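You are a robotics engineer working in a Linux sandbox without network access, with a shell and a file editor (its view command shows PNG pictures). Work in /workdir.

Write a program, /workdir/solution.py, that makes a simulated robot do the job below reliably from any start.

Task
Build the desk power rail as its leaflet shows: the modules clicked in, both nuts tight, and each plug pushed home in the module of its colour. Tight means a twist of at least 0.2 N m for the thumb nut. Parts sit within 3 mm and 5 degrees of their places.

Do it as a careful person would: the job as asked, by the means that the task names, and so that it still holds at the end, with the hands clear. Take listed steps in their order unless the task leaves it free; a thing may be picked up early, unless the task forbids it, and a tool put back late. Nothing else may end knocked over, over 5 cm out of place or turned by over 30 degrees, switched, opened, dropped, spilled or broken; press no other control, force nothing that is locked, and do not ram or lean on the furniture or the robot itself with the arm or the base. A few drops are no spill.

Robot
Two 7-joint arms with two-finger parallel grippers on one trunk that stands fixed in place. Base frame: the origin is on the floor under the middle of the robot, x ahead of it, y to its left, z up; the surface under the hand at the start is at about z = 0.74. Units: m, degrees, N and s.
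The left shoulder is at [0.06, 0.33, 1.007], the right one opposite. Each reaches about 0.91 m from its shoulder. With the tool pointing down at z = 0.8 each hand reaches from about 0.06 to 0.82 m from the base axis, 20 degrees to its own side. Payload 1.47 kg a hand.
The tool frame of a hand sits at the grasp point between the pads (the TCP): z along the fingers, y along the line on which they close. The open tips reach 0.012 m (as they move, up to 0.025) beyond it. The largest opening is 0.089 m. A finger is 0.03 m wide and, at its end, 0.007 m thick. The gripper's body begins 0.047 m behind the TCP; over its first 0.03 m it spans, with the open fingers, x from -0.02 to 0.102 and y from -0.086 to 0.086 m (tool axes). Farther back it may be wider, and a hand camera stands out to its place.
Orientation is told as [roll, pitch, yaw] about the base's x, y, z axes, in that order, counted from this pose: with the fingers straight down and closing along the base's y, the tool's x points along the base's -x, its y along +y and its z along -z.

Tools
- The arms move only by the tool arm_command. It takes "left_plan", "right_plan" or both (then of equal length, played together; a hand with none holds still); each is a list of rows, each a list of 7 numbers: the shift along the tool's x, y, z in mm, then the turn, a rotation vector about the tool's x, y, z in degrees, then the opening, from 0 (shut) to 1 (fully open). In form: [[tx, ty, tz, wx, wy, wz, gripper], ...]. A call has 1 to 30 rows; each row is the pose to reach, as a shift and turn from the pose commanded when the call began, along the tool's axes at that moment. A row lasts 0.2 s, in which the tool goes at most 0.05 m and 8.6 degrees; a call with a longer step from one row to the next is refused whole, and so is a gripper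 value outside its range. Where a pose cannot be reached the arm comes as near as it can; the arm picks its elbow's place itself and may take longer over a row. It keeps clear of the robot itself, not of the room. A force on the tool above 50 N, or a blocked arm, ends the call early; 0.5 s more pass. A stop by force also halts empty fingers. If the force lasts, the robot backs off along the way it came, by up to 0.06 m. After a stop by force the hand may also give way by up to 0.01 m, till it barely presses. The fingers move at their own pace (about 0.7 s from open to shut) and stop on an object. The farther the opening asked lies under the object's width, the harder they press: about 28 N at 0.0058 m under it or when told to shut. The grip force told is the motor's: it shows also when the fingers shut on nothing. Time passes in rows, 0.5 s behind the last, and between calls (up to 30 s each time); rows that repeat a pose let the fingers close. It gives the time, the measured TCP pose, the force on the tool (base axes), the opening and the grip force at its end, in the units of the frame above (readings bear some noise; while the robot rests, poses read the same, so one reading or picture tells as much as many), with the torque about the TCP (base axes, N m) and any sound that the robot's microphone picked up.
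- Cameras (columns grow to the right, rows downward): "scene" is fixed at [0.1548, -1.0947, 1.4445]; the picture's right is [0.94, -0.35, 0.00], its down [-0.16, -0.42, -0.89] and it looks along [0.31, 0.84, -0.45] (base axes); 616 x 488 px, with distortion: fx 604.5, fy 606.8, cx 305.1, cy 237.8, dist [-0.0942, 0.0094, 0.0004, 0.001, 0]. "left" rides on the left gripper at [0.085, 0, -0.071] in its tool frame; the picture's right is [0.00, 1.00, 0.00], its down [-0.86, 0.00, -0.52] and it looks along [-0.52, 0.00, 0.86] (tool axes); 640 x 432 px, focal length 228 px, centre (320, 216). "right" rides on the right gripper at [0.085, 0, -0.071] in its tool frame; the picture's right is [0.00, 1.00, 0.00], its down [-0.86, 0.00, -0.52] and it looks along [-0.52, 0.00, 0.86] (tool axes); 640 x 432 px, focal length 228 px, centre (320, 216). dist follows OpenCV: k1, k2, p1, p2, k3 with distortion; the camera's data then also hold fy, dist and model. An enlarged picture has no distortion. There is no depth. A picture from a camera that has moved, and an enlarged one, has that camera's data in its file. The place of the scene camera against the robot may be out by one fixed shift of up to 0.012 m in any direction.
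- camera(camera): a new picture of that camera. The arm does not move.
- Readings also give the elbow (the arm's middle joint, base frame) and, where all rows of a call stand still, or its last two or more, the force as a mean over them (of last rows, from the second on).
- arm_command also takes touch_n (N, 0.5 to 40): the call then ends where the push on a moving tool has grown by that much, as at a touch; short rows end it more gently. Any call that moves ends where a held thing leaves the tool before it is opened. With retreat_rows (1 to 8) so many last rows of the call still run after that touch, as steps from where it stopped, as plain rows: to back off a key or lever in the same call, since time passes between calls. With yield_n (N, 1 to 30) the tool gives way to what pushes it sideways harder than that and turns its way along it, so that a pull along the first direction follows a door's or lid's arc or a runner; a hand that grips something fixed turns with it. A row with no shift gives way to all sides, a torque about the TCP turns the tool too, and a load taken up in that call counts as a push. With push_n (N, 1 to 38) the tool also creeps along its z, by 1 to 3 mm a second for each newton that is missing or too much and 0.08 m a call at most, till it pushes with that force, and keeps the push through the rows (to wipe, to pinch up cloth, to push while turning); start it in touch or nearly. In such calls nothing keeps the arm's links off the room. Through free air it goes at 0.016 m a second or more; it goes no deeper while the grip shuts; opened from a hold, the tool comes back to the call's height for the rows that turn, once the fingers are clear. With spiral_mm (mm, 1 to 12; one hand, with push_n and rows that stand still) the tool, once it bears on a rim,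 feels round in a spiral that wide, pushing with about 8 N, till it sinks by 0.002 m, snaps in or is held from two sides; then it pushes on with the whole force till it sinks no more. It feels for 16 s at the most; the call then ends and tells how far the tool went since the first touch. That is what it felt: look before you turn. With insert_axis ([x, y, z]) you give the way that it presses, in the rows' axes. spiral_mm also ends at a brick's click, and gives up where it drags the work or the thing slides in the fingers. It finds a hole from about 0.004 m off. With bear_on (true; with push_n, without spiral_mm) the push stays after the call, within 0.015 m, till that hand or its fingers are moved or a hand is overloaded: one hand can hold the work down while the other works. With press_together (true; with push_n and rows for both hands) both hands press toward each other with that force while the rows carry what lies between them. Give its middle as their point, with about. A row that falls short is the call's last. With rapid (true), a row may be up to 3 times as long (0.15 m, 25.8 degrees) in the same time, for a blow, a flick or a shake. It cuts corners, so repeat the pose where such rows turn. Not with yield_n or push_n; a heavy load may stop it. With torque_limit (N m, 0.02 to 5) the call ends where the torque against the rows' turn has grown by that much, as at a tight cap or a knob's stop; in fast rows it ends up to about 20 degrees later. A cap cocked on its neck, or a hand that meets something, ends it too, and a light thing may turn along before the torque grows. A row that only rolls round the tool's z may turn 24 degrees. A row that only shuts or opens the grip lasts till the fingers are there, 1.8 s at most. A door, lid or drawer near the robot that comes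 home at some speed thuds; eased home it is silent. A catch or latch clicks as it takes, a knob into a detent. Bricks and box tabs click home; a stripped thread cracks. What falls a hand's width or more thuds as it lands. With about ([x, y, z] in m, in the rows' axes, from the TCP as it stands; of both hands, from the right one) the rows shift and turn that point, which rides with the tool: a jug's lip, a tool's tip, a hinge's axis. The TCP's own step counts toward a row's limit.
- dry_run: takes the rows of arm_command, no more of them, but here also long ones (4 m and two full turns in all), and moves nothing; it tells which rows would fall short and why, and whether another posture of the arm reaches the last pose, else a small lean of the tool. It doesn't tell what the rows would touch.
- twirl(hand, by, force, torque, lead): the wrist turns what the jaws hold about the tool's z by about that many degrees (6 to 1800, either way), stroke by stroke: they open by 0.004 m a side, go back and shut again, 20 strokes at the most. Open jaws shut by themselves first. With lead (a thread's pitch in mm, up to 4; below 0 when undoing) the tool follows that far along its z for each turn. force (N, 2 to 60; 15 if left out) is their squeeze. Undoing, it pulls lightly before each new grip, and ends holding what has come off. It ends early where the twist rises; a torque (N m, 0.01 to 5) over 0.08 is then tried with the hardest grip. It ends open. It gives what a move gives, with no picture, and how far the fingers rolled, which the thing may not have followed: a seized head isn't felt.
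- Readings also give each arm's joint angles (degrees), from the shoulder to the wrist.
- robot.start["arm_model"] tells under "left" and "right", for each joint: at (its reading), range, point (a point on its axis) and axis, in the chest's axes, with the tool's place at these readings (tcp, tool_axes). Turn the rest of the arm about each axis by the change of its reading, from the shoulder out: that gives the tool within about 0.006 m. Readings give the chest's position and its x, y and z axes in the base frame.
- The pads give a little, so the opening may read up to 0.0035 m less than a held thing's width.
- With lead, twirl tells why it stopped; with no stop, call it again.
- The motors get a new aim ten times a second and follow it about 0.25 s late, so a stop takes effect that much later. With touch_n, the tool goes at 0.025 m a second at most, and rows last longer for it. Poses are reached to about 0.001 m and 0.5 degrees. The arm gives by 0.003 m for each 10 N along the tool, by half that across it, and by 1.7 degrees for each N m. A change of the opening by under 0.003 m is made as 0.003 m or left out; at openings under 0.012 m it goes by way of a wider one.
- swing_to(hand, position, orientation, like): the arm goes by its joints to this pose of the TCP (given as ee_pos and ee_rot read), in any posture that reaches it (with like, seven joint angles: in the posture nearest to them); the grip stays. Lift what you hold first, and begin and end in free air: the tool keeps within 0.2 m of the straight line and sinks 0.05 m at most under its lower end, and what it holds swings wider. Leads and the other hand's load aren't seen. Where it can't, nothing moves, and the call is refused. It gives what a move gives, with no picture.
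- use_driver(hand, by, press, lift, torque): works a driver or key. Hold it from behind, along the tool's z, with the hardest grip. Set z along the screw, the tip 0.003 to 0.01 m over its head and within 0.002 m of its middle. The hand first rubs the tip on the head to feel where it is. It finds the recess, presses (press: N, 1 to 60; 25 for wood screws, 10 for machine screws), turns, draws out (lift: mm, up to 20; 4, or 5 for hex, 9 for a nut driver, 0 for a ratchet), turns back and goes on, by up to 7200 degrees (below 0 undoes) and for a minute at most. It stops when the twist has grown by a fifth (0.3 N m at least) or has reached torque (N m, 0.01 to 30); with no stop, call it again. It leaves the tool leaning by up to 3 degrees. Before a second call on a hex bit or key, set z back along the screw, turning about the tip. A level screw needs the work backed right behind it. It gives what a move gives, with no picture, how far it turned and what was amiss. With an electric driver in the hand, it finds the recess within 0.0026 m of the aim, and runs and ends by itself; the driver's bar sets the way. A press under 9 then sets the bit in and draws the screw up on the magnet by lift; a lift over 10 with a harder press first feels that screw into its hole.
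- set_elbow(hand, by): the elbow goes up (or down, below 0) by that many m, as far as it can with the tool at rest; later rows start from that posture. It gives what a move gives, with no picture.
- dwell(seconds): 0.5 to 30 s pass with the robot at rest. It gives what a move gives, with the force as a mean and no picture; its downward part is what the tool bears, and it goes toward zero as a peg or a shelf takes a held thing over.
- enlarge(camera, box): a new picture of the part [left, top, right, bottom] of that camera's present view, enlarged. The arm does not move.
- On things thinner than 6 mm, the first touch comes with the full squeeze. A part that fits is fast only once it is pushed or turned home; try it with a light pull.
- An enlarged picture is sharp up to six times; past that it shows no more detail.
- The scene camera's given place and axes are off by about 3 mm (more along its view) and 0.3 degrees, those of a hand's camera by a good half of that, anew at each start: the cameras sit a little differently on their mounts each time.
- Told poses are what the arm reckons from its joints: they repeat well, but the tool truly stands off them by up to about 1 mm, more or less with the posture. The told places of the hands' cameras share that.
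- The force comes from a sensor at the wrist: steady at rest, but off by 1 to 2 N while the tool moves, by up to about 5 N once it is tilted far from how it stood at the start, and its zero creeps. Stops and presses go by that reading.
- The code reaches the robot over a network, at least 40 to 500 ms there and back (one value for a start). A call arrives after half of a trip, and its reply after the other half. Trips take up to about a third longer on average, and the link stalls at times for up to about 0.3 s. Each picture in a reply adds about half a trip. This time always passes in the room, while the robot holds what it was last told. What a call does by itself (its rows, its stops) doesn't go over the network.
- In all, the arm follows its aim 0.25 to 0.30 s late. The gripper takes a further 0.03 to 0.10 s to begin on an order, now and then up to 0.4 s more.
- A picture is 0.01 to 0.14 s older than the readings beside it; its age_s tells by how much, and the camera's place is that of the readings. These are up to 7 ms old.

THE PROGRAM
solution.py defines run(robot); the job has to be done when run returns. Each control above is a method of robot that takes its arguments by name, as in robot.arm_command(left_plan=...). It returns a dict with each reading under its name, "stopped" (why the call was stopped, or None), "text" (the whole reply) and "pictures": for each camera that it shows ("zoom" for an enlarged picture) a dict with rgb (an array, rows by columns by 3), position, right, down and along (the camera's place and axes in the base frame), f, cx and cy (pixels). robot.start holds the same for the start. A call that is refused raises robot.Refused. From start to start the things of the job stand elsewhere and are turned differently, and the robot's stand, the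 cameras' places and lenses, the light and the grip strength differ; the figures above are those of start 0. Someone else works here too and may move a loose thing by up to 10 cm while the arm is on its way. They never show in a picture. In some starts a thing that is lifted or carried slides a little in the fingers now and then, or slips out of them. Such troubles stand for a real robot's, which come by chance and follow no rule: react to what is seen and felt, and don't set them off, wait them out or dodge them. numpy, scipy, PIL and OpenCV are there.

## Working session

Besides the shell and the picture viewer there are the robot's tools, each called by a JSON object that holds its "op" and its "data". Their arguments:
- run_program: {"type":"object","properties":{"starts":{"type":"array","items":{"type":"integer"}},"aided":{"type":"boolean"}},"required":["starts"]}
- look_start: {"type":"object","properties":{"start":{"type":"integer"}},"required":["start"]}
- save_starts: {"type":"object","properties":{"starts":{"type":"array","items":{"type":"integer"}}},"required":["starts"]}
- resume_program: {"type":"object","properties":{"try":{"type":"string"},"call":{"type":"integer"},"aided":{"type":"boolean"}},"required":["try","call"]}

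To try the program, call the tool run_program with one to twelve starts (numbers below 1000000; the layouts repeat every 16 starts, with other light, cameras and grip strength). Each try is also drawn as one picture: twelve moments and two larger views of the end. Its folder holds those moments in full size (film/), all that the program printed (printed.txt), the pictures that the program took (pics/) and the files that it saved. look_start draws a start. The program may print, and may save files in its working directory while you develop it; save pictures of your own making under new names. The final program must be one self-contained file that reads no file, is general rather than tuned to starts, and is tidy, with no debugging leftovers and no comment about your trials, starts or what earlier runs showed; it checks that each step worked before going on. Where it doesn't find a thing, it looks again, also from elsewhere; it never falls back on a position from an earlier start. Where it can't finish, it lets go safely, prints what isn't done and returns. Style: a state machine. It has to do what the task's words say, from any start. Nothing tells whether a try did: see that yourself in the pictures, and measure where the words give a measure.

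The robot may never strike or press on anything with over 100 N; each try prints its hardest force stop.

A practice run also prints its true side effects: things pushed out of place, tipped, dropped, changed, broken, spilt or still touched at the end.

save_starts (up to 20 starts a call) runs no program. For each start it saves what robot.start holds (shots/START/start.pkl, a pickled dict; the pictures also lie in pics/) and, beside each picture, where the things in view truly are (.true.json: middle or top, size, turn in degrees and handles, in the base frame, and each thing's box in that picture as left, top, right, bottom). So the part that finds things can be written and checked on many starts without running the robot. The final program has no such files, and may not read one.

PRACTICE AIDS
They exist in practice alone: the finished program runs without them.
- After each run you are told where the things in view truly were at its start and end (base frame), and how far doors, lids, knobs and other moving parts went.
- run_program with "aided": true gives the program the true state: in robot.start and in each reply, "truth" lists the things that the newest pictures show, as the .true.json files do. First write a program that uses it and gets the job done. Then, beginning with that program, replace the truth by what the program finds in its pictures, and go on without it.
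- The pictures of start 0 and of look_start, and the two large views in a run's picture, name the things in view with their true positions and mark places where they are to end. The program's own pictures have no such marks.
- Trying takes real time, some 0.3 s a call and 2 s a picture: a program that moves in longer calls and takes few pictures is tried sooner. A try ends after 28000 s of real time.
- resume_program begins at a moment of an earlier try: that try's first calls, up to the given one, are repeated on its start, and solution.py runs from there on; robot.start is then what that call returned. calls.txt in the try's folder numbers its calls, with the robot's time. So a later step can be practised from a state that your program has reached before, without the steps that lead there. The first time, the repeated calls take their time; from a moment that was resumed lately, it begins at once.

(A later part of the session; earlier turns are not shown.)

```bash
cd /workdir && cat src/h_bench.py
```

```text
# --------------------------------------------------------- the bench as known

class Room:
    """The solids of (shape, pose) pairs as boxes, to be kept clear of."""

    def __init__(self, things):
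        solids = [(solid, T) for shape, T in things for solid in shape.solids]
        self.centres = np.array([apply(T, solid.mean(axis=0)) for solid, T in solids])
        self.axes = np.array([T[:3, :3] for _, T in solids])
        self.halves = np.array([(solid[1] - solid[0]) / 2 for solid, _ in solids])

    def local(self, points, which=slice(None)):
        return np.einsum("...ok,okj->...oj", points[..., None, :] - self.centres[which], self.axes[which])

    def distances(self, points, which=slice(None)):
        return np.linalg.norm(np.maximum(np.abs(self.local(points, which)) - self.halves[which], 0), axis=-1)

    def clearance(self, boxes, poses, far=15 * MM):
        """For each pose, the least gap (up to `far`) between the room and boxes that ride with it."""
        poses = np.asarray(poses)
        R, halves = poses[:, :3, :3], (boxes[:, 1] - boxes[:, 0]) / 2
        centres, radii = boxes.mean(axis=1) @ R.transpose(0, 2, 1) + poses[:, None, :3, 3], np.linalg.norm(halves, axis=1)
        gaps = np.full(len(poses), far)
        for b, (half, radius) in enumerate(zip(halves, radii)):
            n, o = np.nonzero(self.distances(centres[:, b]) < radius + far)
            own = R[n].transpose(0, 2, 1) @ self.axes[o]
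            ways = np.concatenate([own, np.broadcast_to(np.eye(3), own.shape),
                                   np.cross(own[:, :, None], np.eye(3)).reshape(-1, 9, 3)], axis=1)
            ways /= np.maximum(np.linalg.norm(ways, axis=2, keepdims=True), 1e-6)
            offset = np.einsum("nk,nkj->nj", centres[n, b] - self.centres[o], self.axes[o])
            gap = (np.abs(ways @ offset[..., None]) - np.abs(ways) @ self.halves[o][..., None])[..., 0] \
                - np.abs(ways @ own.transpose(0, 2, 1)) @ half
            np.minimum.at(gaps, n, gap.max(axis=1))
        return gaps

    def heights(self, places):
        """The height of the topmost surface at each place."""
        start, way = self.local(places * [1, 1, 0]), self.axes[:, 2] + 1e-12
        a, b = (-self.halves - start) / way, (self.halves - start) / way
        bottom, top = np.minimum(a, b).max(axis=2), np.maximum(a, b).min(axis=2)
        return np.where(bottom < top, top, 0.0).max(axis=1)


class Bench:
    """The rail's pose and the parts, and what follows from them."""

    def __init__(self):
        self.rail, self.parts, self.decoys = None, leaflet_parts(), []

    def seat(self, part):
        return self.rail @ part.seat

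    def host(self, plug):
        return next(part for part in self.parts if part.kind == "module" and part.colour == plug.colour)

    def known(self, *without):
        return [(part.shape, part.pose) for part in self.parts if part.pose is not None and part not in without]

    def fixtures(self):
        return [(shape, self.rail) for shape in (BOARD, HOLDER, CHANNEL, CLOTH, FURNITURE)] \
            + [(LEAFLET, self.rail @ LEAFLET_FOOT)]

    def room(self, *without):
        return Room(self.fixtures() + self.known(*without))

    def screens(self, place, *without, rail=True, span=0.1):
        """Gives, for a picture, what may hide things round this place."""
        things = [(shape, T, 0.7 * MM) for shape, T in self.known(*without)]
        things += [(shape, self.rail, -1.5 * MM) for shape in (BOARD, HOLDER, CHANNEL)[:2 + rail]]
        things = [thing for thing in things if Room([thing[:2]]).distances(place).min() < span]
        return lambda picture: [*things, (picture.fingers, picture.tool, 1.5 * MM)]

    def levels(self, place, *without):
        """The heights of the surfaces on which something round this place may rest."""
        around = place + np.vstack([ring(0, 0, 0, d, n)[:, :3] for d, n in ((10, 5), (35, 12), (70, 16))])
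        heights = self.room(*without).heights(around)
        heights = heights[(heights > self.rail[2, 3] - 0.025) & (heights < self.rail[2, 3] + 0.04)]
        values, counts = np.unique(np.round(heights / (0.5 * MM)) * 0.5 * MM, return_counts=True)
        return sorted(values[np.argsort(-counts)][:3]) or [self.rail[2, 3] + TABLE * MM]

    def within(self, limits, points, margin=0.0):
        local = apply(inverse(self.rail), points)[..., :2]
        return ((local > limits[0, :2] - margin) & (local < limits[1, :2] + margin)).all(axis=-1)

    def sight_rail(self, place, pictures, loose=(), along=2.0, reach=0.09):
        """The rail's pose as these pictures show it round a place; gives (score, pose)."""
        back = inverse(self.rail)
        members = [(RAIL, np.eye(4))] + [(part.shape, part.seat) for part in self.parts if part.placed
                                         and Room([(part.shape, self.seat(part))]).distances(place).min() < reach]
        things = [(shape, T, 1.5 * MM) for shape, T in loose]

        def screens(picture):
            return [*things, (picture.fingers, picture.tool, 1.5 * MM)]

        def fitted(start, reaches):
            return fit(assembly, start, pictures, reaches, (along, 2, 1, 0.15, 0.15, 0.5), screens, self.rail[:3, :3])[::-1]

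        assembly = Assembly(members, apply(back, place), reach)
        rough = fitted(self.rail, WIDE)[1]
        across = [self.rail @ pose([apply(back, rough[:3, 3])[0], y * MM, 0]) for y in np.arange(-4, 4.1, 1)]
        return fitted(max((fitted(start, FINE[:3]) for start in across), key=first)[1], FINE)

    def white_balance(self, pictures):
        """A camera's colour cast, from the bare board."""
        grid = np.stack(np.meshgrid(np.arange(-370, 370, 8), np.arange(-64, 230, 8), 0), axis=-1).reshape(-1, 3) * MM
        grid = grid[(np.abs(grid[:, 0]) > 215 * MM) | (np.abs(grid[:, 1] - 42 * MM) > 85 * MM)]
        colours = np.vstack([sample(picture, apply(self.rail, grid)) for picture in pictures])
        return np.median(tones(colours, 0)[1], axis=0) - BOARD_TINT

    def plans(self, pictures):
        """The pictures redrawn over the whole bench, with the known parts left out."""
        centre = apply(self.rail, SEARCH_AREA.mean(axis=0) + 10 * MM * Z)
        half = np.abs(self.rail[:2, :2]) @ (SEARCH_AREA[1, :2] - SEARCH_AREA[0, :2]) / 2
        return [Plan(picture, centre, half, 2.5 * MM, self.known()) for picture in pictures]

    def spots(self, colour, plans, count=4):
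        """(Strength, place) pairs where something of this colour shows that is not accounted for."""
        points = plans[0].points
        wood = self.within(BOARD.bounds, points, -10 * MM) & ~self.within(CHANNEL.bounds, points, 2 * MM)
        votes = views = 0
        for plan in plans:
            paint = likeness(colour, plan.tint)
            if colour == "white":
                paint *= ramp(plan.contrast, 0.12, 0.28)
            elif colour == "black":
                paint = np.maximum(paint * ramp(-plan.contrast, 0.25, 0.5), 0.5 * likeness("red", plan.tint))
            elif colour == "grey":
                paint *= wood * (1 - ramp(np.abs(plan.contrast + 0.1), 0.25, 0.45))
            votes, views = votes + paint * plan.seen, views + plan.seen
        share = (votes / np.maximum(views, 1) * self.within(SEARCH_AREA, points)).astype(np.float32)
        share = cv2.GaussianBlur(share, (0, 0), 5.5 if colour == "black" else 3.5)
        peaks = (share >= cv2.dilate(share, np.ones((13, 13), np.uint8))) & (share > 0.15)
        found = []
        for strength, place in sorted(zip(share[peaks], points[peaks]), key=first, reverse=True):
            weight = np.maximum(share * (np.linalg.norm(points - place, axis=2) < 25 * MM) - 0.5 * strength, 0)
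            if all(np.linalg.norm(place - other) > 25 * MM for _, other in found):
                found.append((float(strength), np.tensordot(weight, points, 2) / weight.sum()))
        return [spot for spot in found[:count] if spot[0] > 0.4 * found[0][0]]

    def outlines(self, part, pictures):
        """Places round where a part was last seen whose edges look like its own."""
        place, levels = part.last_seen, self.levels(part.last_seen, part)
        plans = [Plan(p, [*place[:2], np.mean(levels) + 12 * MM], 0.17, 2 * MM, self.known()) for p in self.showing(place, pictures)]
        poses = [part.shape.resting(R, place, level) for R in attitudes(part, True) for level in levels]
        found = match(part.shape, poses, plans, 0.11, part.colour)
        return [(0.4, apply(T, part.shape.middle)) for T in distinct(found, part, 3)]

    def showing(self, place, pictures, count=2):
        """The pictures that show a place best."""
        def border(picture):
            pixel = picture.project(place)
            return min(*pixel, *(picture.size - pixel)) / picture.f * np.linalg.norm(picture.eye - place)
        ranked = sorted(pictures, key=border, reverse=True)
        return [p for p in ranked if border(p) > 22 * MM][:count] or ranked[:1]

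    def examine(self, part, place, pictures, **options):
        return recognise(part, self.showing(place, pictures), place, self.levels(place, part),
                         self.screens(place, part), **options)

    def find_missing(self, pictures, least=0.2):
        """Share out the things that the pictures show among the parts that have no pose."""
        missing = [part for part in self.parts if part.pose is None and part.kind != "fascia"]
        plans, places, found = self.plans(pictures), [], {}
        for part in {part.looks: part for part in missing}.values():
            spots = self.spots(part.colour, plans)
            if part.last_seen is not None and part.colour not in COLOURS:
                spots += self.outlines(part, pictures)
            for strength, place in spots:
                score, T = self.examine(part, place, pictures, good=0.45)
                middle = apply(T, part.shape.middle)
                if score > least and Room(self.known() + [(CHANNEL, self.rail)]).distances(middle).min() > 2 * MM:
                    k = next((k for k, other in enumerate(places) if np.linalg.norm(other - middle) < 21 * MM), len(places))
                    places[k:k + 1] = places[k:k + 1] or [middle]
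                    doubts = sum(looks == part.looks and np.linalg.norm(middle - other) < 20 * MM for looks, other in self.decoys)
                    entry = score * (0.3 + 0.7 * ramp(strength, 0.1, 0.85)) * 0.4 ** doubts, tidy(part, T)
                    found[part.looks, k] = max(entry, found.get((part.looks, k), entry), key=first)
        scores = np.array([[found.get((part.looks, k), [0])[0] for k in range(len(places))] for part in missing])
        for i, k in zip(*linear_sum_assignment(scores.reshape(len(missing), len(places)), maximize=True)):
            if scores[i, k]:
                missing[i].pose = found[missing[i].looks, k][1]

    def in_holder(self, plug, pictures):
        """The pose of a plug if it stands in its holder, else None."""
        T = self.rail @ pose(np.array([plug.stand, HOLDER_Y, HOLDER_TOP]) * MM)
        views, screens = self.showing(T[:3, 3], pictures, 3), self.screens(T[:3, 3], plug)
        T, score = fit(plug.shape, T, views, WIDE, STANDING, screens)
        if score > 0.2 and painted(plug, T, views, screens) > 0.5:
            return T

    def still_there(self, part, pictures):
        """Whether the pictures show a part where it is believed to lie."""
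        place = part.middle
        score, T = settle(part, part.pose, self.showing(place, pictures), self.levels(place, part), self.screens(place, part))
        return score > 0.22 and np.linalg.norm(apply(T, part.shape.middle) - place) < 6 * MM

    def follow_rail(self, place, pictures, loose, reach):
        """Sight the rail round a place and keep up with a board that has slid; gives the sighted pose."""
        score, rail = self.sight_rail(place, pictures, loose, reach=reach)
        if score < 0.2:
            return self.rail
        slide = 0.5 * (apply(rail @ inverse(self.rail), place) - place) * [1, 1, 0]
        self.rail = shifted(self.rail, slide)
        for part in self.parts:
            part.pose = shifted(part.pose, slide) if part.placed else part.pose
        return rail

    def offset_from_seat(self, part, pictures):
        """The part's pose in the frame of its seat if it is in or just above it, else None."""
        seat, reach = self.seat(part), part.shape.radius + 0.06
        seat = self.follow_rail(seat[:3, 3], pictures, [(part.shape, seat)], reach) @ part.seat
        screens = self.screens(seat[:3, 3], part, span=reach)
        starts = [pose(height * MM * Z) for height in (0, 3, 6, 9)]
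        if part.kind == "module":
            starts += [pose(np.array([-tilt / 3, 0, 1.3]) * MM, turn(Y, tilt)) for tilt in (-7, 7)]
        found = [fit(part.shape, seat @ start, pictures, NEAR, (2, 2, 3, 4, 4, 2), screens)[::-1] for start in starts]
        score, T = max(found, key=first)
        if score > 0.25 and (part.kind == "fascia" or painted(part, T, pictures, screens) > 0.4):
            return inverse(seat) @ T

    def find_fascia(self, pictures, near):
        """Search round a pose for the fascia; gives (score, pose)."""
        fascia = next(part for part in self.parts if part.kind == "fascia")
        screens, found = self.screens(near[:3, 3], fascia, span=0.3), []
        levels = {*self.levels(near[:3, 3], fascia), self.rail[2, 3]}
        poses = [pose([*near[:2, 3], level], turn(Z, heading(near) + yaw)) for yaw in np.arange(-45, 46, 1.5) for level in levels]
        hidden = [] if self.within(CHANNEL.bounds, near[:3, 3]) else [(CHANNEL, self.rail)]
        for picture in self.showing(near[:3, 3], pictures):
            plan = Plan(picture, [*near[:2, 3], min(levels)], 0.36, 2 * MM, hidden)
            for _, T in match(FASCIA, poses, [plan], 0.12)[:3]:
                found.append(fit(FASCIA, T, pictures, WIDE + FINE, screens=screens)[::-1])
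        return max(found, key=first)


def find_rail(picture):
    """Search a wide picture for the rail; gives (score, pose)."""
    plan = Plan(picture, RAIL_GUESS[:3, 3], (0.3, 0.5), 2 * MM)
    poses = [RAIL_GUESS @ pose(R=turn(Z, yaw)) for yaw in np.arange(-30, 31, 1.5)]
    rough = match(NESTED_RAIL, poses, [plan], (0.16, 0.27))[:3]
    return max((fit(NESTED_RAIL, T, [picture], WIDE, (20, 20, 3, 0.1, 0.1, 5))[::-1] for _, T in rough), key=first)
```

```bash
cd /workdir && cat src/g_sight.py
```

```text
# ------------------------------------------------------------ finding things

BOARD_TINT, GLARE = np.array([0.21, 0.29]), np.log(200)
WAYS = 8
FACES_UP = [np.eye(3), turn(X, 180), turn(Y, 90), turn(X, 90)]
LYING, STANDING = (20, 20, 0.7, 0.5, 0.5, 40), (2, 2, 0.5, 0.7, 0.7, 2)


def ramp(value, low, high):
    return np.clip((value - low) / (high - low), 0, 1)


def tones(rgb, balance):
    """Log brightness and the two log channel ratios."""
    log = np.log(np.asarray(rgb, np.float32) + 2)
    return log.mean(axis=-1), log[..., :2] - log[..., 1:] - balance


def likeness(colour, tint):
    """How well tints agree with a colour; white, grey and black are all neutral."""
    strength = np.linalg.norm(tint, axis=-1)
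    if colour not in COLOURS:
        return 1 - ramp(strength, *((0.07, 0.17) if colour == "white" else (0.12, 0.24)))
    off, line = np.inf, np.array(COLOURS[colour], np.float32)
    for start, run in zip(line, np.diff(line, axis=0)):
        along = np.clip((tint - start) @ run / (run @ run), 0, 1)
        off = np.minimum(off, np.linalg.norm(tint - start - along[..., None] * run, axis=-1))
    return 1 - ramp(off / (0.01 + 0.1 * strength), *((1, 2) if colour in WOOD_LIKE else (2.2, 4.4)))


def sample(picture, points):
    """The colours at those of the points that the picture shows."""
    pixels = np.round(picture.project(points)).astype(int)
    pixels = pixels[((pixels >= 0) & (pixels < picture.size)).all(axis=1)]
    return picture.field.level(0)[0][pixels[:, 1], pixels[:, 0]]


def covered(picture, things):
    """A mask of the pixels on these (shape, pose) pairs."""
    mask = np.zeros(picture.size[::-1], np.uint8)
    for shape, T in things:
        for solid in shape.solids:
            outline = np.clip(picture.project(apply(T, corners(solid))), -5000, 5000).astype(np.int32)
            cv2.fillConvexPoly(mask, cv2.convexHull(outline), 255)
    return mask


class Plan:
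    """A picture redrawn on a level grid round a centre; rows run along the base's x."""

    def __init__(self, picture, centre, half, cell, hidden=()):
        self.picture, self.centre, self.cell = picture, np.asarray(centre), cell
        self.half = np.round(np.broadcast_to(half, 2) / cell).astype(int)
        steps = np.meshgrid(*(np.arange(-n, n + 1) * cell for n in self.half), 0.0, indexing="ij")
        self.points = self.centre + np.stack(steps, axis=-1)[:, :, 0]
        self.pixels = picture.project(self.points).astype(np.float32)
        pixel = np.linalg.norm(picture.eye - self.centre) / picture.f
        smooth = cv2.GaussianBlur(picture.rgb.astype(np.float32), (0, 0), float(np.clip(0.45 * cell / pixel, 0.5, 4)))
        self.image = cv2.remap(smooth, self.pixels, None, cv2.INTER_LINEAR, borderMode=cv2.BORDER_REPLICATE)
        self.seen = self.clear_of([(picture.fingers, picture.tool), *hidden])
        self.shade, self.tint = tones(self.image, picture.balance)

    def contrast(self):
        """Log brightness against the wider surroundings."""
        shade = np.clip(self.shade * 40, 0, 255).astype(np.uint8)
        return (shade - cv2.medianBlur(shade, 51).astype(np.float32)) / 40

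    def clear_of(self, things):
        free = cv2.remap(255 - covered(self.picture, things), self.pixels, None, cv2.INTER_NEAREST)
        return cv2.erode(free, np.ones((3, 3), np.uint8)) > 0

    def cells(self, points):
        eye = self.picture.eye
        flat = (points - eye)[:, :2] * ((self.centre[2] - eye[2]) / (points[:, 2:] - eye[2]))
        return (eye[:2] + flat - self.centre[:2]) / self.cell + self.half

    def edge_layers(self):
        """For each direction of an edge, how strongly one passes near each cell."""
        gx, gy = (cv2.Sobel(self.image, cv2.CV_32F, *order, scale=1 / 8) for order in ((0, 1), (1, 0)))
        xx, xy, yy = (gx * gx).sum(axis=2), (gx * gy).sum(axis=2), (gy * gy).sum(axis=2)
        slope, way = np.sqrt(np.hypot(xx - yy, 2 * xy)), np.arctan2(2 * xy, xx - yy)
        grain = np.median(slope[self.seen]) if self.seen.any() else 1.0
        clear = np.maximum(slope - 1.5 * grain, 0) * self.seen
        strength = clear / (clear + 2 + 2 * grain)
        layers = [strength * (0.5 - 0.5 * np.cos(way - 2 * np.pi * k / WAYS)) ** 5 for k in range(WAYS)]
        layers = np.array([cv2.GaussianBlur(layer.astype(np.float32), (0, 0), 1.0) for layer in layers])
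        return layers - 0.7 * layers.mean(axis=0)


def outline(points, flat, count):
    """Points evenly spaced round the convex hull of points whose flat image is given."""
    loop = points[cv2.convexHull(flat.astype(np.float32), returnPoints=False)[:, 0]]
    loop = np.vstack([loop, loop[:1]])
    way = np.append(0, np.cumsum(np.linalg.norm(np.diff(loop, axis=0), axis=1)))
    return np.column_stack([np.interp((np.arange(count) + 0.5) * way[-1] / count, way, values) for values in loop.T])


def match(shape, poses, plans, reach, colour=None):
    """Slide each pose level by up to `reach`; gives (score, pose) pairs, the best first."""
    cell = plans[0].cell
    n = np.round(np.broadcast_to(reach, 2) / cell).astype(int)
    windows = []
    for plan in plans:
        paint = likeness(colour, plan.tint) * plan.seen if colour else 0 * plan.shade
        layers = np.concatenate([plan.edge_layers(), [cv2.blur(paint.astype(np.float32), (3, 3))]])
        windows.append(np.lib.stride_tricks.sliding_window_view(layers, 2 * n + 1, axis=(1, 2)))
    found, paints = [], np.repeat([0.4, -0.3], 16) / 16
    for T in poses:
        total, back = 0, inverse(T)
        for plan, window in zip(plans, windows):
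            lines = shape.sketch(apply(back, plan.picture.eye))
            at, ahead, hull = (plan.cells(apply(T, p)) for p in (lines[:, :3], lines[:, :3] + lines[:, 3:] * cell, shape.hull))
            run, rim = ahead - at, outline(hull, hull, 16)
            outward = 2.5 * unit(rim - rim.mean(axis=0))
            way = np.round(np.arctan2(run[:, 1], run[:, 0]) / np.pi * WAYS).astype(int) % WAYS
            weight = np.minimum(np.hypot(*run.T), 1)
            weight = np.concatenate([weight / weight.sum(), paints]).astype(np.float32)
            cells = np.round(np.vstack([at, rim - outward, rim + outward])).astype(int)
            i, j = np.clip(cells - n, 0, np.array(window.shape[1:3]) - 1).T
            total = total + np.tensordot(weight, window[np.append(way, [WAYS] * len(paints)), i, j], 1)
        best = np.unravel_index(np.argmax(total), total.shape)
        found.append((float(total[best]) / len(plans), shifted(T, [*((best - n) * cell), 0])))
    return sorted(found, key=first, reverse=True)


def spread(count):
    """Directions spread evenly over the sphere."""
    z, round_ = 1 - (2 * np.arange(count) + 1) / count, np.arange(count) * np.pi * (3 - 5 ** 0.5)
    return np.column_stack([np.sqrt(1 - z * z) * np.cos(round_), np.sqrt(1 - z * z) * np.sin(round_), z])


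def attitudes(part, flat):
    """Rotations in which a part may lie: on a face, or in any way at all."""
    if part.kind == "nut":
        return FACES_UP[:2] + [turn(Z, yaw) @ FACES_UP[2] for yaw in range(0, 360, 15)] if flat else \
            [align(Z, axis) for axis in spread(200)]
    if flat:
        return [turn(Z, yaw) @ R for k, R in enumerate(FACES_UP) for yaw in range(0, 180 if k < 2 else 360, 10)]
    return [align(Z, axis) @ turn(Z, spin) for axis in spread(220) if axis[2] > 0 for spin in range(0, 180, 14)]


def lookalikes(part, T):
    """The poses in which the part fills about the same space."""
    size = part.shape.bounds[1] - part.shape.bounds[0]
    turns = [np.eye(3), turn(X, 180)]
    if part.kind != "nut" and abs(size[0] - size[1]) < 3 * MM:
        turns += [R @ turn(Z, 90) for R in turns]
    return [T @ pose(part.shape.middle - R @ part.shape.middle, R) for R in turns]


def distinct(found, part, count):
    """The best poses that differ from one another."""
    kept = []
    for _, T in found:
        axes = [2] if part.kind == "nut" else [0, 1, 2]
        if not any(np.abs((T[:3, axes] * K[:3, axes]).sum(axis=0)).min() > 0.96
                   and np.linalg.norm(apply(T, part.shape.middle) - apply(K, part.shape.middle)) < 7 * MM for K in kept):
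            kept.append(T)
            if len(kept) == count:
                break
    return kept


def painted(part, T, pictures, screens=no_screens):
    """How well the colour where the part should show agrees with its own (0 to 1)."""
    shape, shares, shades = part.shape, [], []
    core = max(shape.solids, key=lambda solid: np.prod(solid[1] - solid[0]))
    steps = np.vstack([scale * spread(40) for scale in (0.45, 0.8)])
    inner = apply(T, core.mean(axis=0) + steps * (core[1] - core[0]) / 2)
    around = apply(T, shape.middle) + np.vstack([ring(0, 0, 0, 2 * shape.radius / MM + d, 40)[:, :3] for d in (30, 50)])
    for picture in pictures:
        inside, outside = sample(picture, inner[unscreened(picture, inner, screens)]), sample(picture, around)
        if len(inside) > 20:
            shade, tint = tones(inside, picture.balance)
            share = likeness(part.colour, tint)
            if part.shape is SWITCH:
                shade, share = np.percentile(shade, 30), np.maximum(share, likeness("red", tint) * (share.mean() > 0.2))
            elif part.shape is NUT:
                share = np.maximum(share, shade > GLARE)
            shares.append(share.mean())
            if len(outside) > 8:
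                shades.append(np.median(shade) - np.median(tones(outside, 0)[0]))
    shade = np.mean(shades) if shades else None
    bright = 1.0 if shade is None else {"white": ramp(shade, -0.15, 0.1), "black": 1 - ramp(shade, -0.35, -0.1),
                                        "grey": 1 - ramp(shade, 0.15, 0.35)}.get(part.colour, 1.0)
    return float(np.mean(shares) * bright) if shares else 0.0


def outlined(shape, T, pictures, screens):
    """The share of the shape's outline across which the colour changes."""
    changes = []
    for picture in pictures:
        points = apply(T, shape.hull)
        loop = outline(points, picture.project(points), 60)
        toward = unit(picture.eye - loop)
        across = unit(np.cross(np.roll(loop, 1, axis=0) - np.roll(loop, -1, axis=0), toward))
        sides = [loop + (side * 2.5 * across + 3 * toward) * MM for side in (-1, 1)]
        keep = unscreened(picture, sides[0], screens) & unscreened(picture, sides[1], screens)
        a, b = (np.log(sample(picture, side[keep]) + 4) for side in sides)
        changes += list(ramp(np.linalg.norm(a - b, axis=1), 0.07, 0.2))
    return sum(changes) / (len(changes) + 2)


def lying_flat(shape, T, levels):
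    """The nearest pose in which the shape lies on one of its faces on one of the levels."""
    R = T[:3, :3]
    ups = [R[:, 2], unit(Z - R[2, 2] * R[:, 2] + 1e-9)] if shape is NUT else R.T
    up = max(ups, key=lambda axis: abs(axis[2]))
    R, middle = align(up * np.sign(up[2]), Z) @ R, apply(T, shape.middle)
    return min((shape.resting(R, middle, level) for level in levels),
               key=lambda flat: abs(apply(flat, shape.middle)[2] - middle[2]))


def settle(part, T, pictures, levels, screens):
    """Fit a part freely and as lying flat, which wins unless it fits worse; gives (score, pose)."""
    shape = part.shape
    flat, flat_score = fit(shape, lying_flat(shape, T, levels), pictures, WIDE[2:] + FINE, LYING, screens)
    T, score = fit(shape, T, pictures, WIDE[2:] + FINE, screens=screens)
    score, T = max((flat_score, flat), (0.9 * score, T), key=first)
    score *= ramp(painted(part, T, pictures, screens), *((0.5, 0.92) if part.colour == "white" else (0.1, 0.7)))
    score *= 0.3 + 0.7 * ramp(outlined(shape, T, pictures, screens), 0.55, 0.88)
    return float(score * ramp(shape.lowest(T) - min(levels), -9 * MM, -4 * MM)), T


def likeliest(shape, found, pictures):
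    """Of (score, pose) pairs the best, with a bonus for explaining more edges."""
    def merit(pair):
        return pair[0] * sum(len(shape.edges(apply(inverse(pair[1]), p.eye))) for p in pictures) ** 0.25
    return max(found, key=merit)


def recognise(part, pictures, place, levels, screens=no_screens, reach=18 * MM, good=0.55):
    """Search round a place for the part, resting on one of the levels; gives (score, pose)."""
    shape = part.shape
    centre = [*place[:2], np.mean(levels) + 12 * MM]
    plans = [Plan(picture, centre, shape.radius + reach + 35 * MM, 1.3 * MM) for picture in pictures]

    def settled(T):
        return likeliest(shape, [settle(part, V, pictures, levels, screens) for V in lookalikes(part, T)], pictures)

    found = [] if part.pose is None else [settled(fit(shape, part.pose, pictures, WIDE, screens=screens)[0])]
    for flat in (True, False):
        poses = [shape.resting(R, place, level) for R in attitudes(part, flat) for level in levels]
        rough = [fit(shape, T, pictures, WIDE, screens=screens)[::-1]
                 for T in distinct(match(shape, poses, plans, reach, part.colour), part, 5 if flat else 14)]
        found += map(settled, distinct(sorted(rough, key=first, reverse=True), part, 2 if flat else 3))
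        if max(found, key=first)[0] > good:
            break
    return likeliest(shape, found, pictures)


def tidy(part, T):
    """Of the poses that look alike, the one that is most nearly upright."""
    if part.kind == "block" and T[2, 2] < 0:
        return lookalikes(part, T)[1]
    if part.kind == "nut" and abs(T[2, 2]) < 0.999:
        level = unit(np.cross(Z, T[:3, 2]))
        return pose(T[:3, 3], np.column_stack([level, np.cross(T[:3, 2], level), T[:3, 2]]))
    return T


def pose_under_hand(part, picture, screens):
    """Fit a part once more, in the view from which the fingers go down to it; gives (score, pose)."""
    long, steps = part.kind == "fascia", np.linspace(-3, 3, 5)
    axes, leeway = part.pose[:3, :3] if long else np.eye(3), (0.01 if long else 2, 2, 0.7, 0.7, 0.7, 2)
    found = []
    for x, y in itertools.product([0] if long else steps, steps):
        T, score = fit(part.shape, shifted(part.pose, axes @ [x, y, 0] * MM), [picture], NEAR[2:], leeway, screens, axes)
        found.append((score * (1 - 0.01 * np.hypot(x, y)), T))
    return max(found, key=first)


def held_pose(part, hold, picture):
    """Fit a part between the fingers, where it may have slid down or turned; gives (score, pose).

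    A part with round edges shows little of how it is turned, so it is trusted more to have stayed as it was.
    """
    shape, closing, down = part.shape, picture.tool[:3, 1], -way_out(picture.tool)
    axes, trust = np.column_stack([np.cross(closing, down), closing, down]), 3.0 if shape.rounding else 1.0
    leeway = np.array([0.01 if part.kind == "fascia" else 1, 0.4, 1, 0.5, 1.5 / trust, 0.5])

    def fingers(_):
        return [(picture.fingers, picture.tool, (1.0 if shape.rounding else -0.3) * MM)]

    T, score = fit(shape, picture.tool @ inverse(hold), [picture], NEAR, leeway, fingers, axes)
    found = [(score * (1.1 + 0.07 * trust), T)]
    for slide, spin in itertools.product((0, 4, 8), (0, -12, 12)):
        R = turn(closing, spin * min(1.0, 0.03 / shape.radius))
        start = pose(picture.tool[:3, 3] + slide * MM * down, R @ picture.tool[:3, :3]) @ inverse(hold)
        T, _ = fit(shape, start, [picture], WIDE, leeway * [4 / trust, 1, 6, 1, 6 / trust, 1], fingers, axes)
        T, score = fit(shape, T, [picture], FINE, leeway * [2 / trust, 0.5, 2, 0.6, 2, 0.6], fingers, axes)
        found.append((score / (1 + 0.005 * abs(spin) * trust), T))
    return max(found, key=first)


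def top_face(part, T, picture, x, y):
    """The brightness over a patch (mm) of a module's top, scaled to the patch's median."""
    steps = np.meshgrid(np.arange(*x, 0.25), np.arange(*y, 0.25)[::-1], MODULE_HEIGHT)
    pixels = picture.project(apply(T, np.stack(steps, axis=-1)[:, :, 0] * MM)).astype(np.float32)
    patch = cv2.remap(picture.field.level(0)[0], pixels, None, cv2.INTER_LINEAR).mean(axis=2)
    return patch / (np.median(patch) + 1) - 1


def label_evidence(part, T, picture):
    """How much the module's label looks as it should in this pose."""
    if part.label == "end":
        return float(np.abs(top_face(part, T, picture, (-7, 7), (-16.5, -11.5))).mean())
    word = np.zeros((60, 120), np.uint8)
    cv2.putText(word, "UPS", (5, 45), cv2.FONT_HERSHEY_SIMPLEX, 1.5, 255, 6)
    x, y, width, height = cv2.boundingRect(word)
    word = cv2.resize(word[y:y + height, x:x + width].astype(np.float32), (54, 22), interpolation=cv2.INTER_AREA)
    patch = top_face(part, T, picture, (-9, 9), (-4.5, 4.5))
    return float(cv2.matchTemplate(patch, cv2.GaussianBlur(word, (0, 0), 1.0), cv2.TM_CCOEFF_NORMED).max())


def right_way_round(part, T, pictures):
    """Of the two poses half a turn apart, the one that has the label right; None if it is not seen."""
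    facing = [p for p in pictures if angle(T[:3, 2], p.eye - T[:3, 3]) < 55]
    if not facing:
        return None
    return max((T, T @ HALF_TURN), key=lambda way: sum(label_evidence(part, way, p) for p in facing))
```

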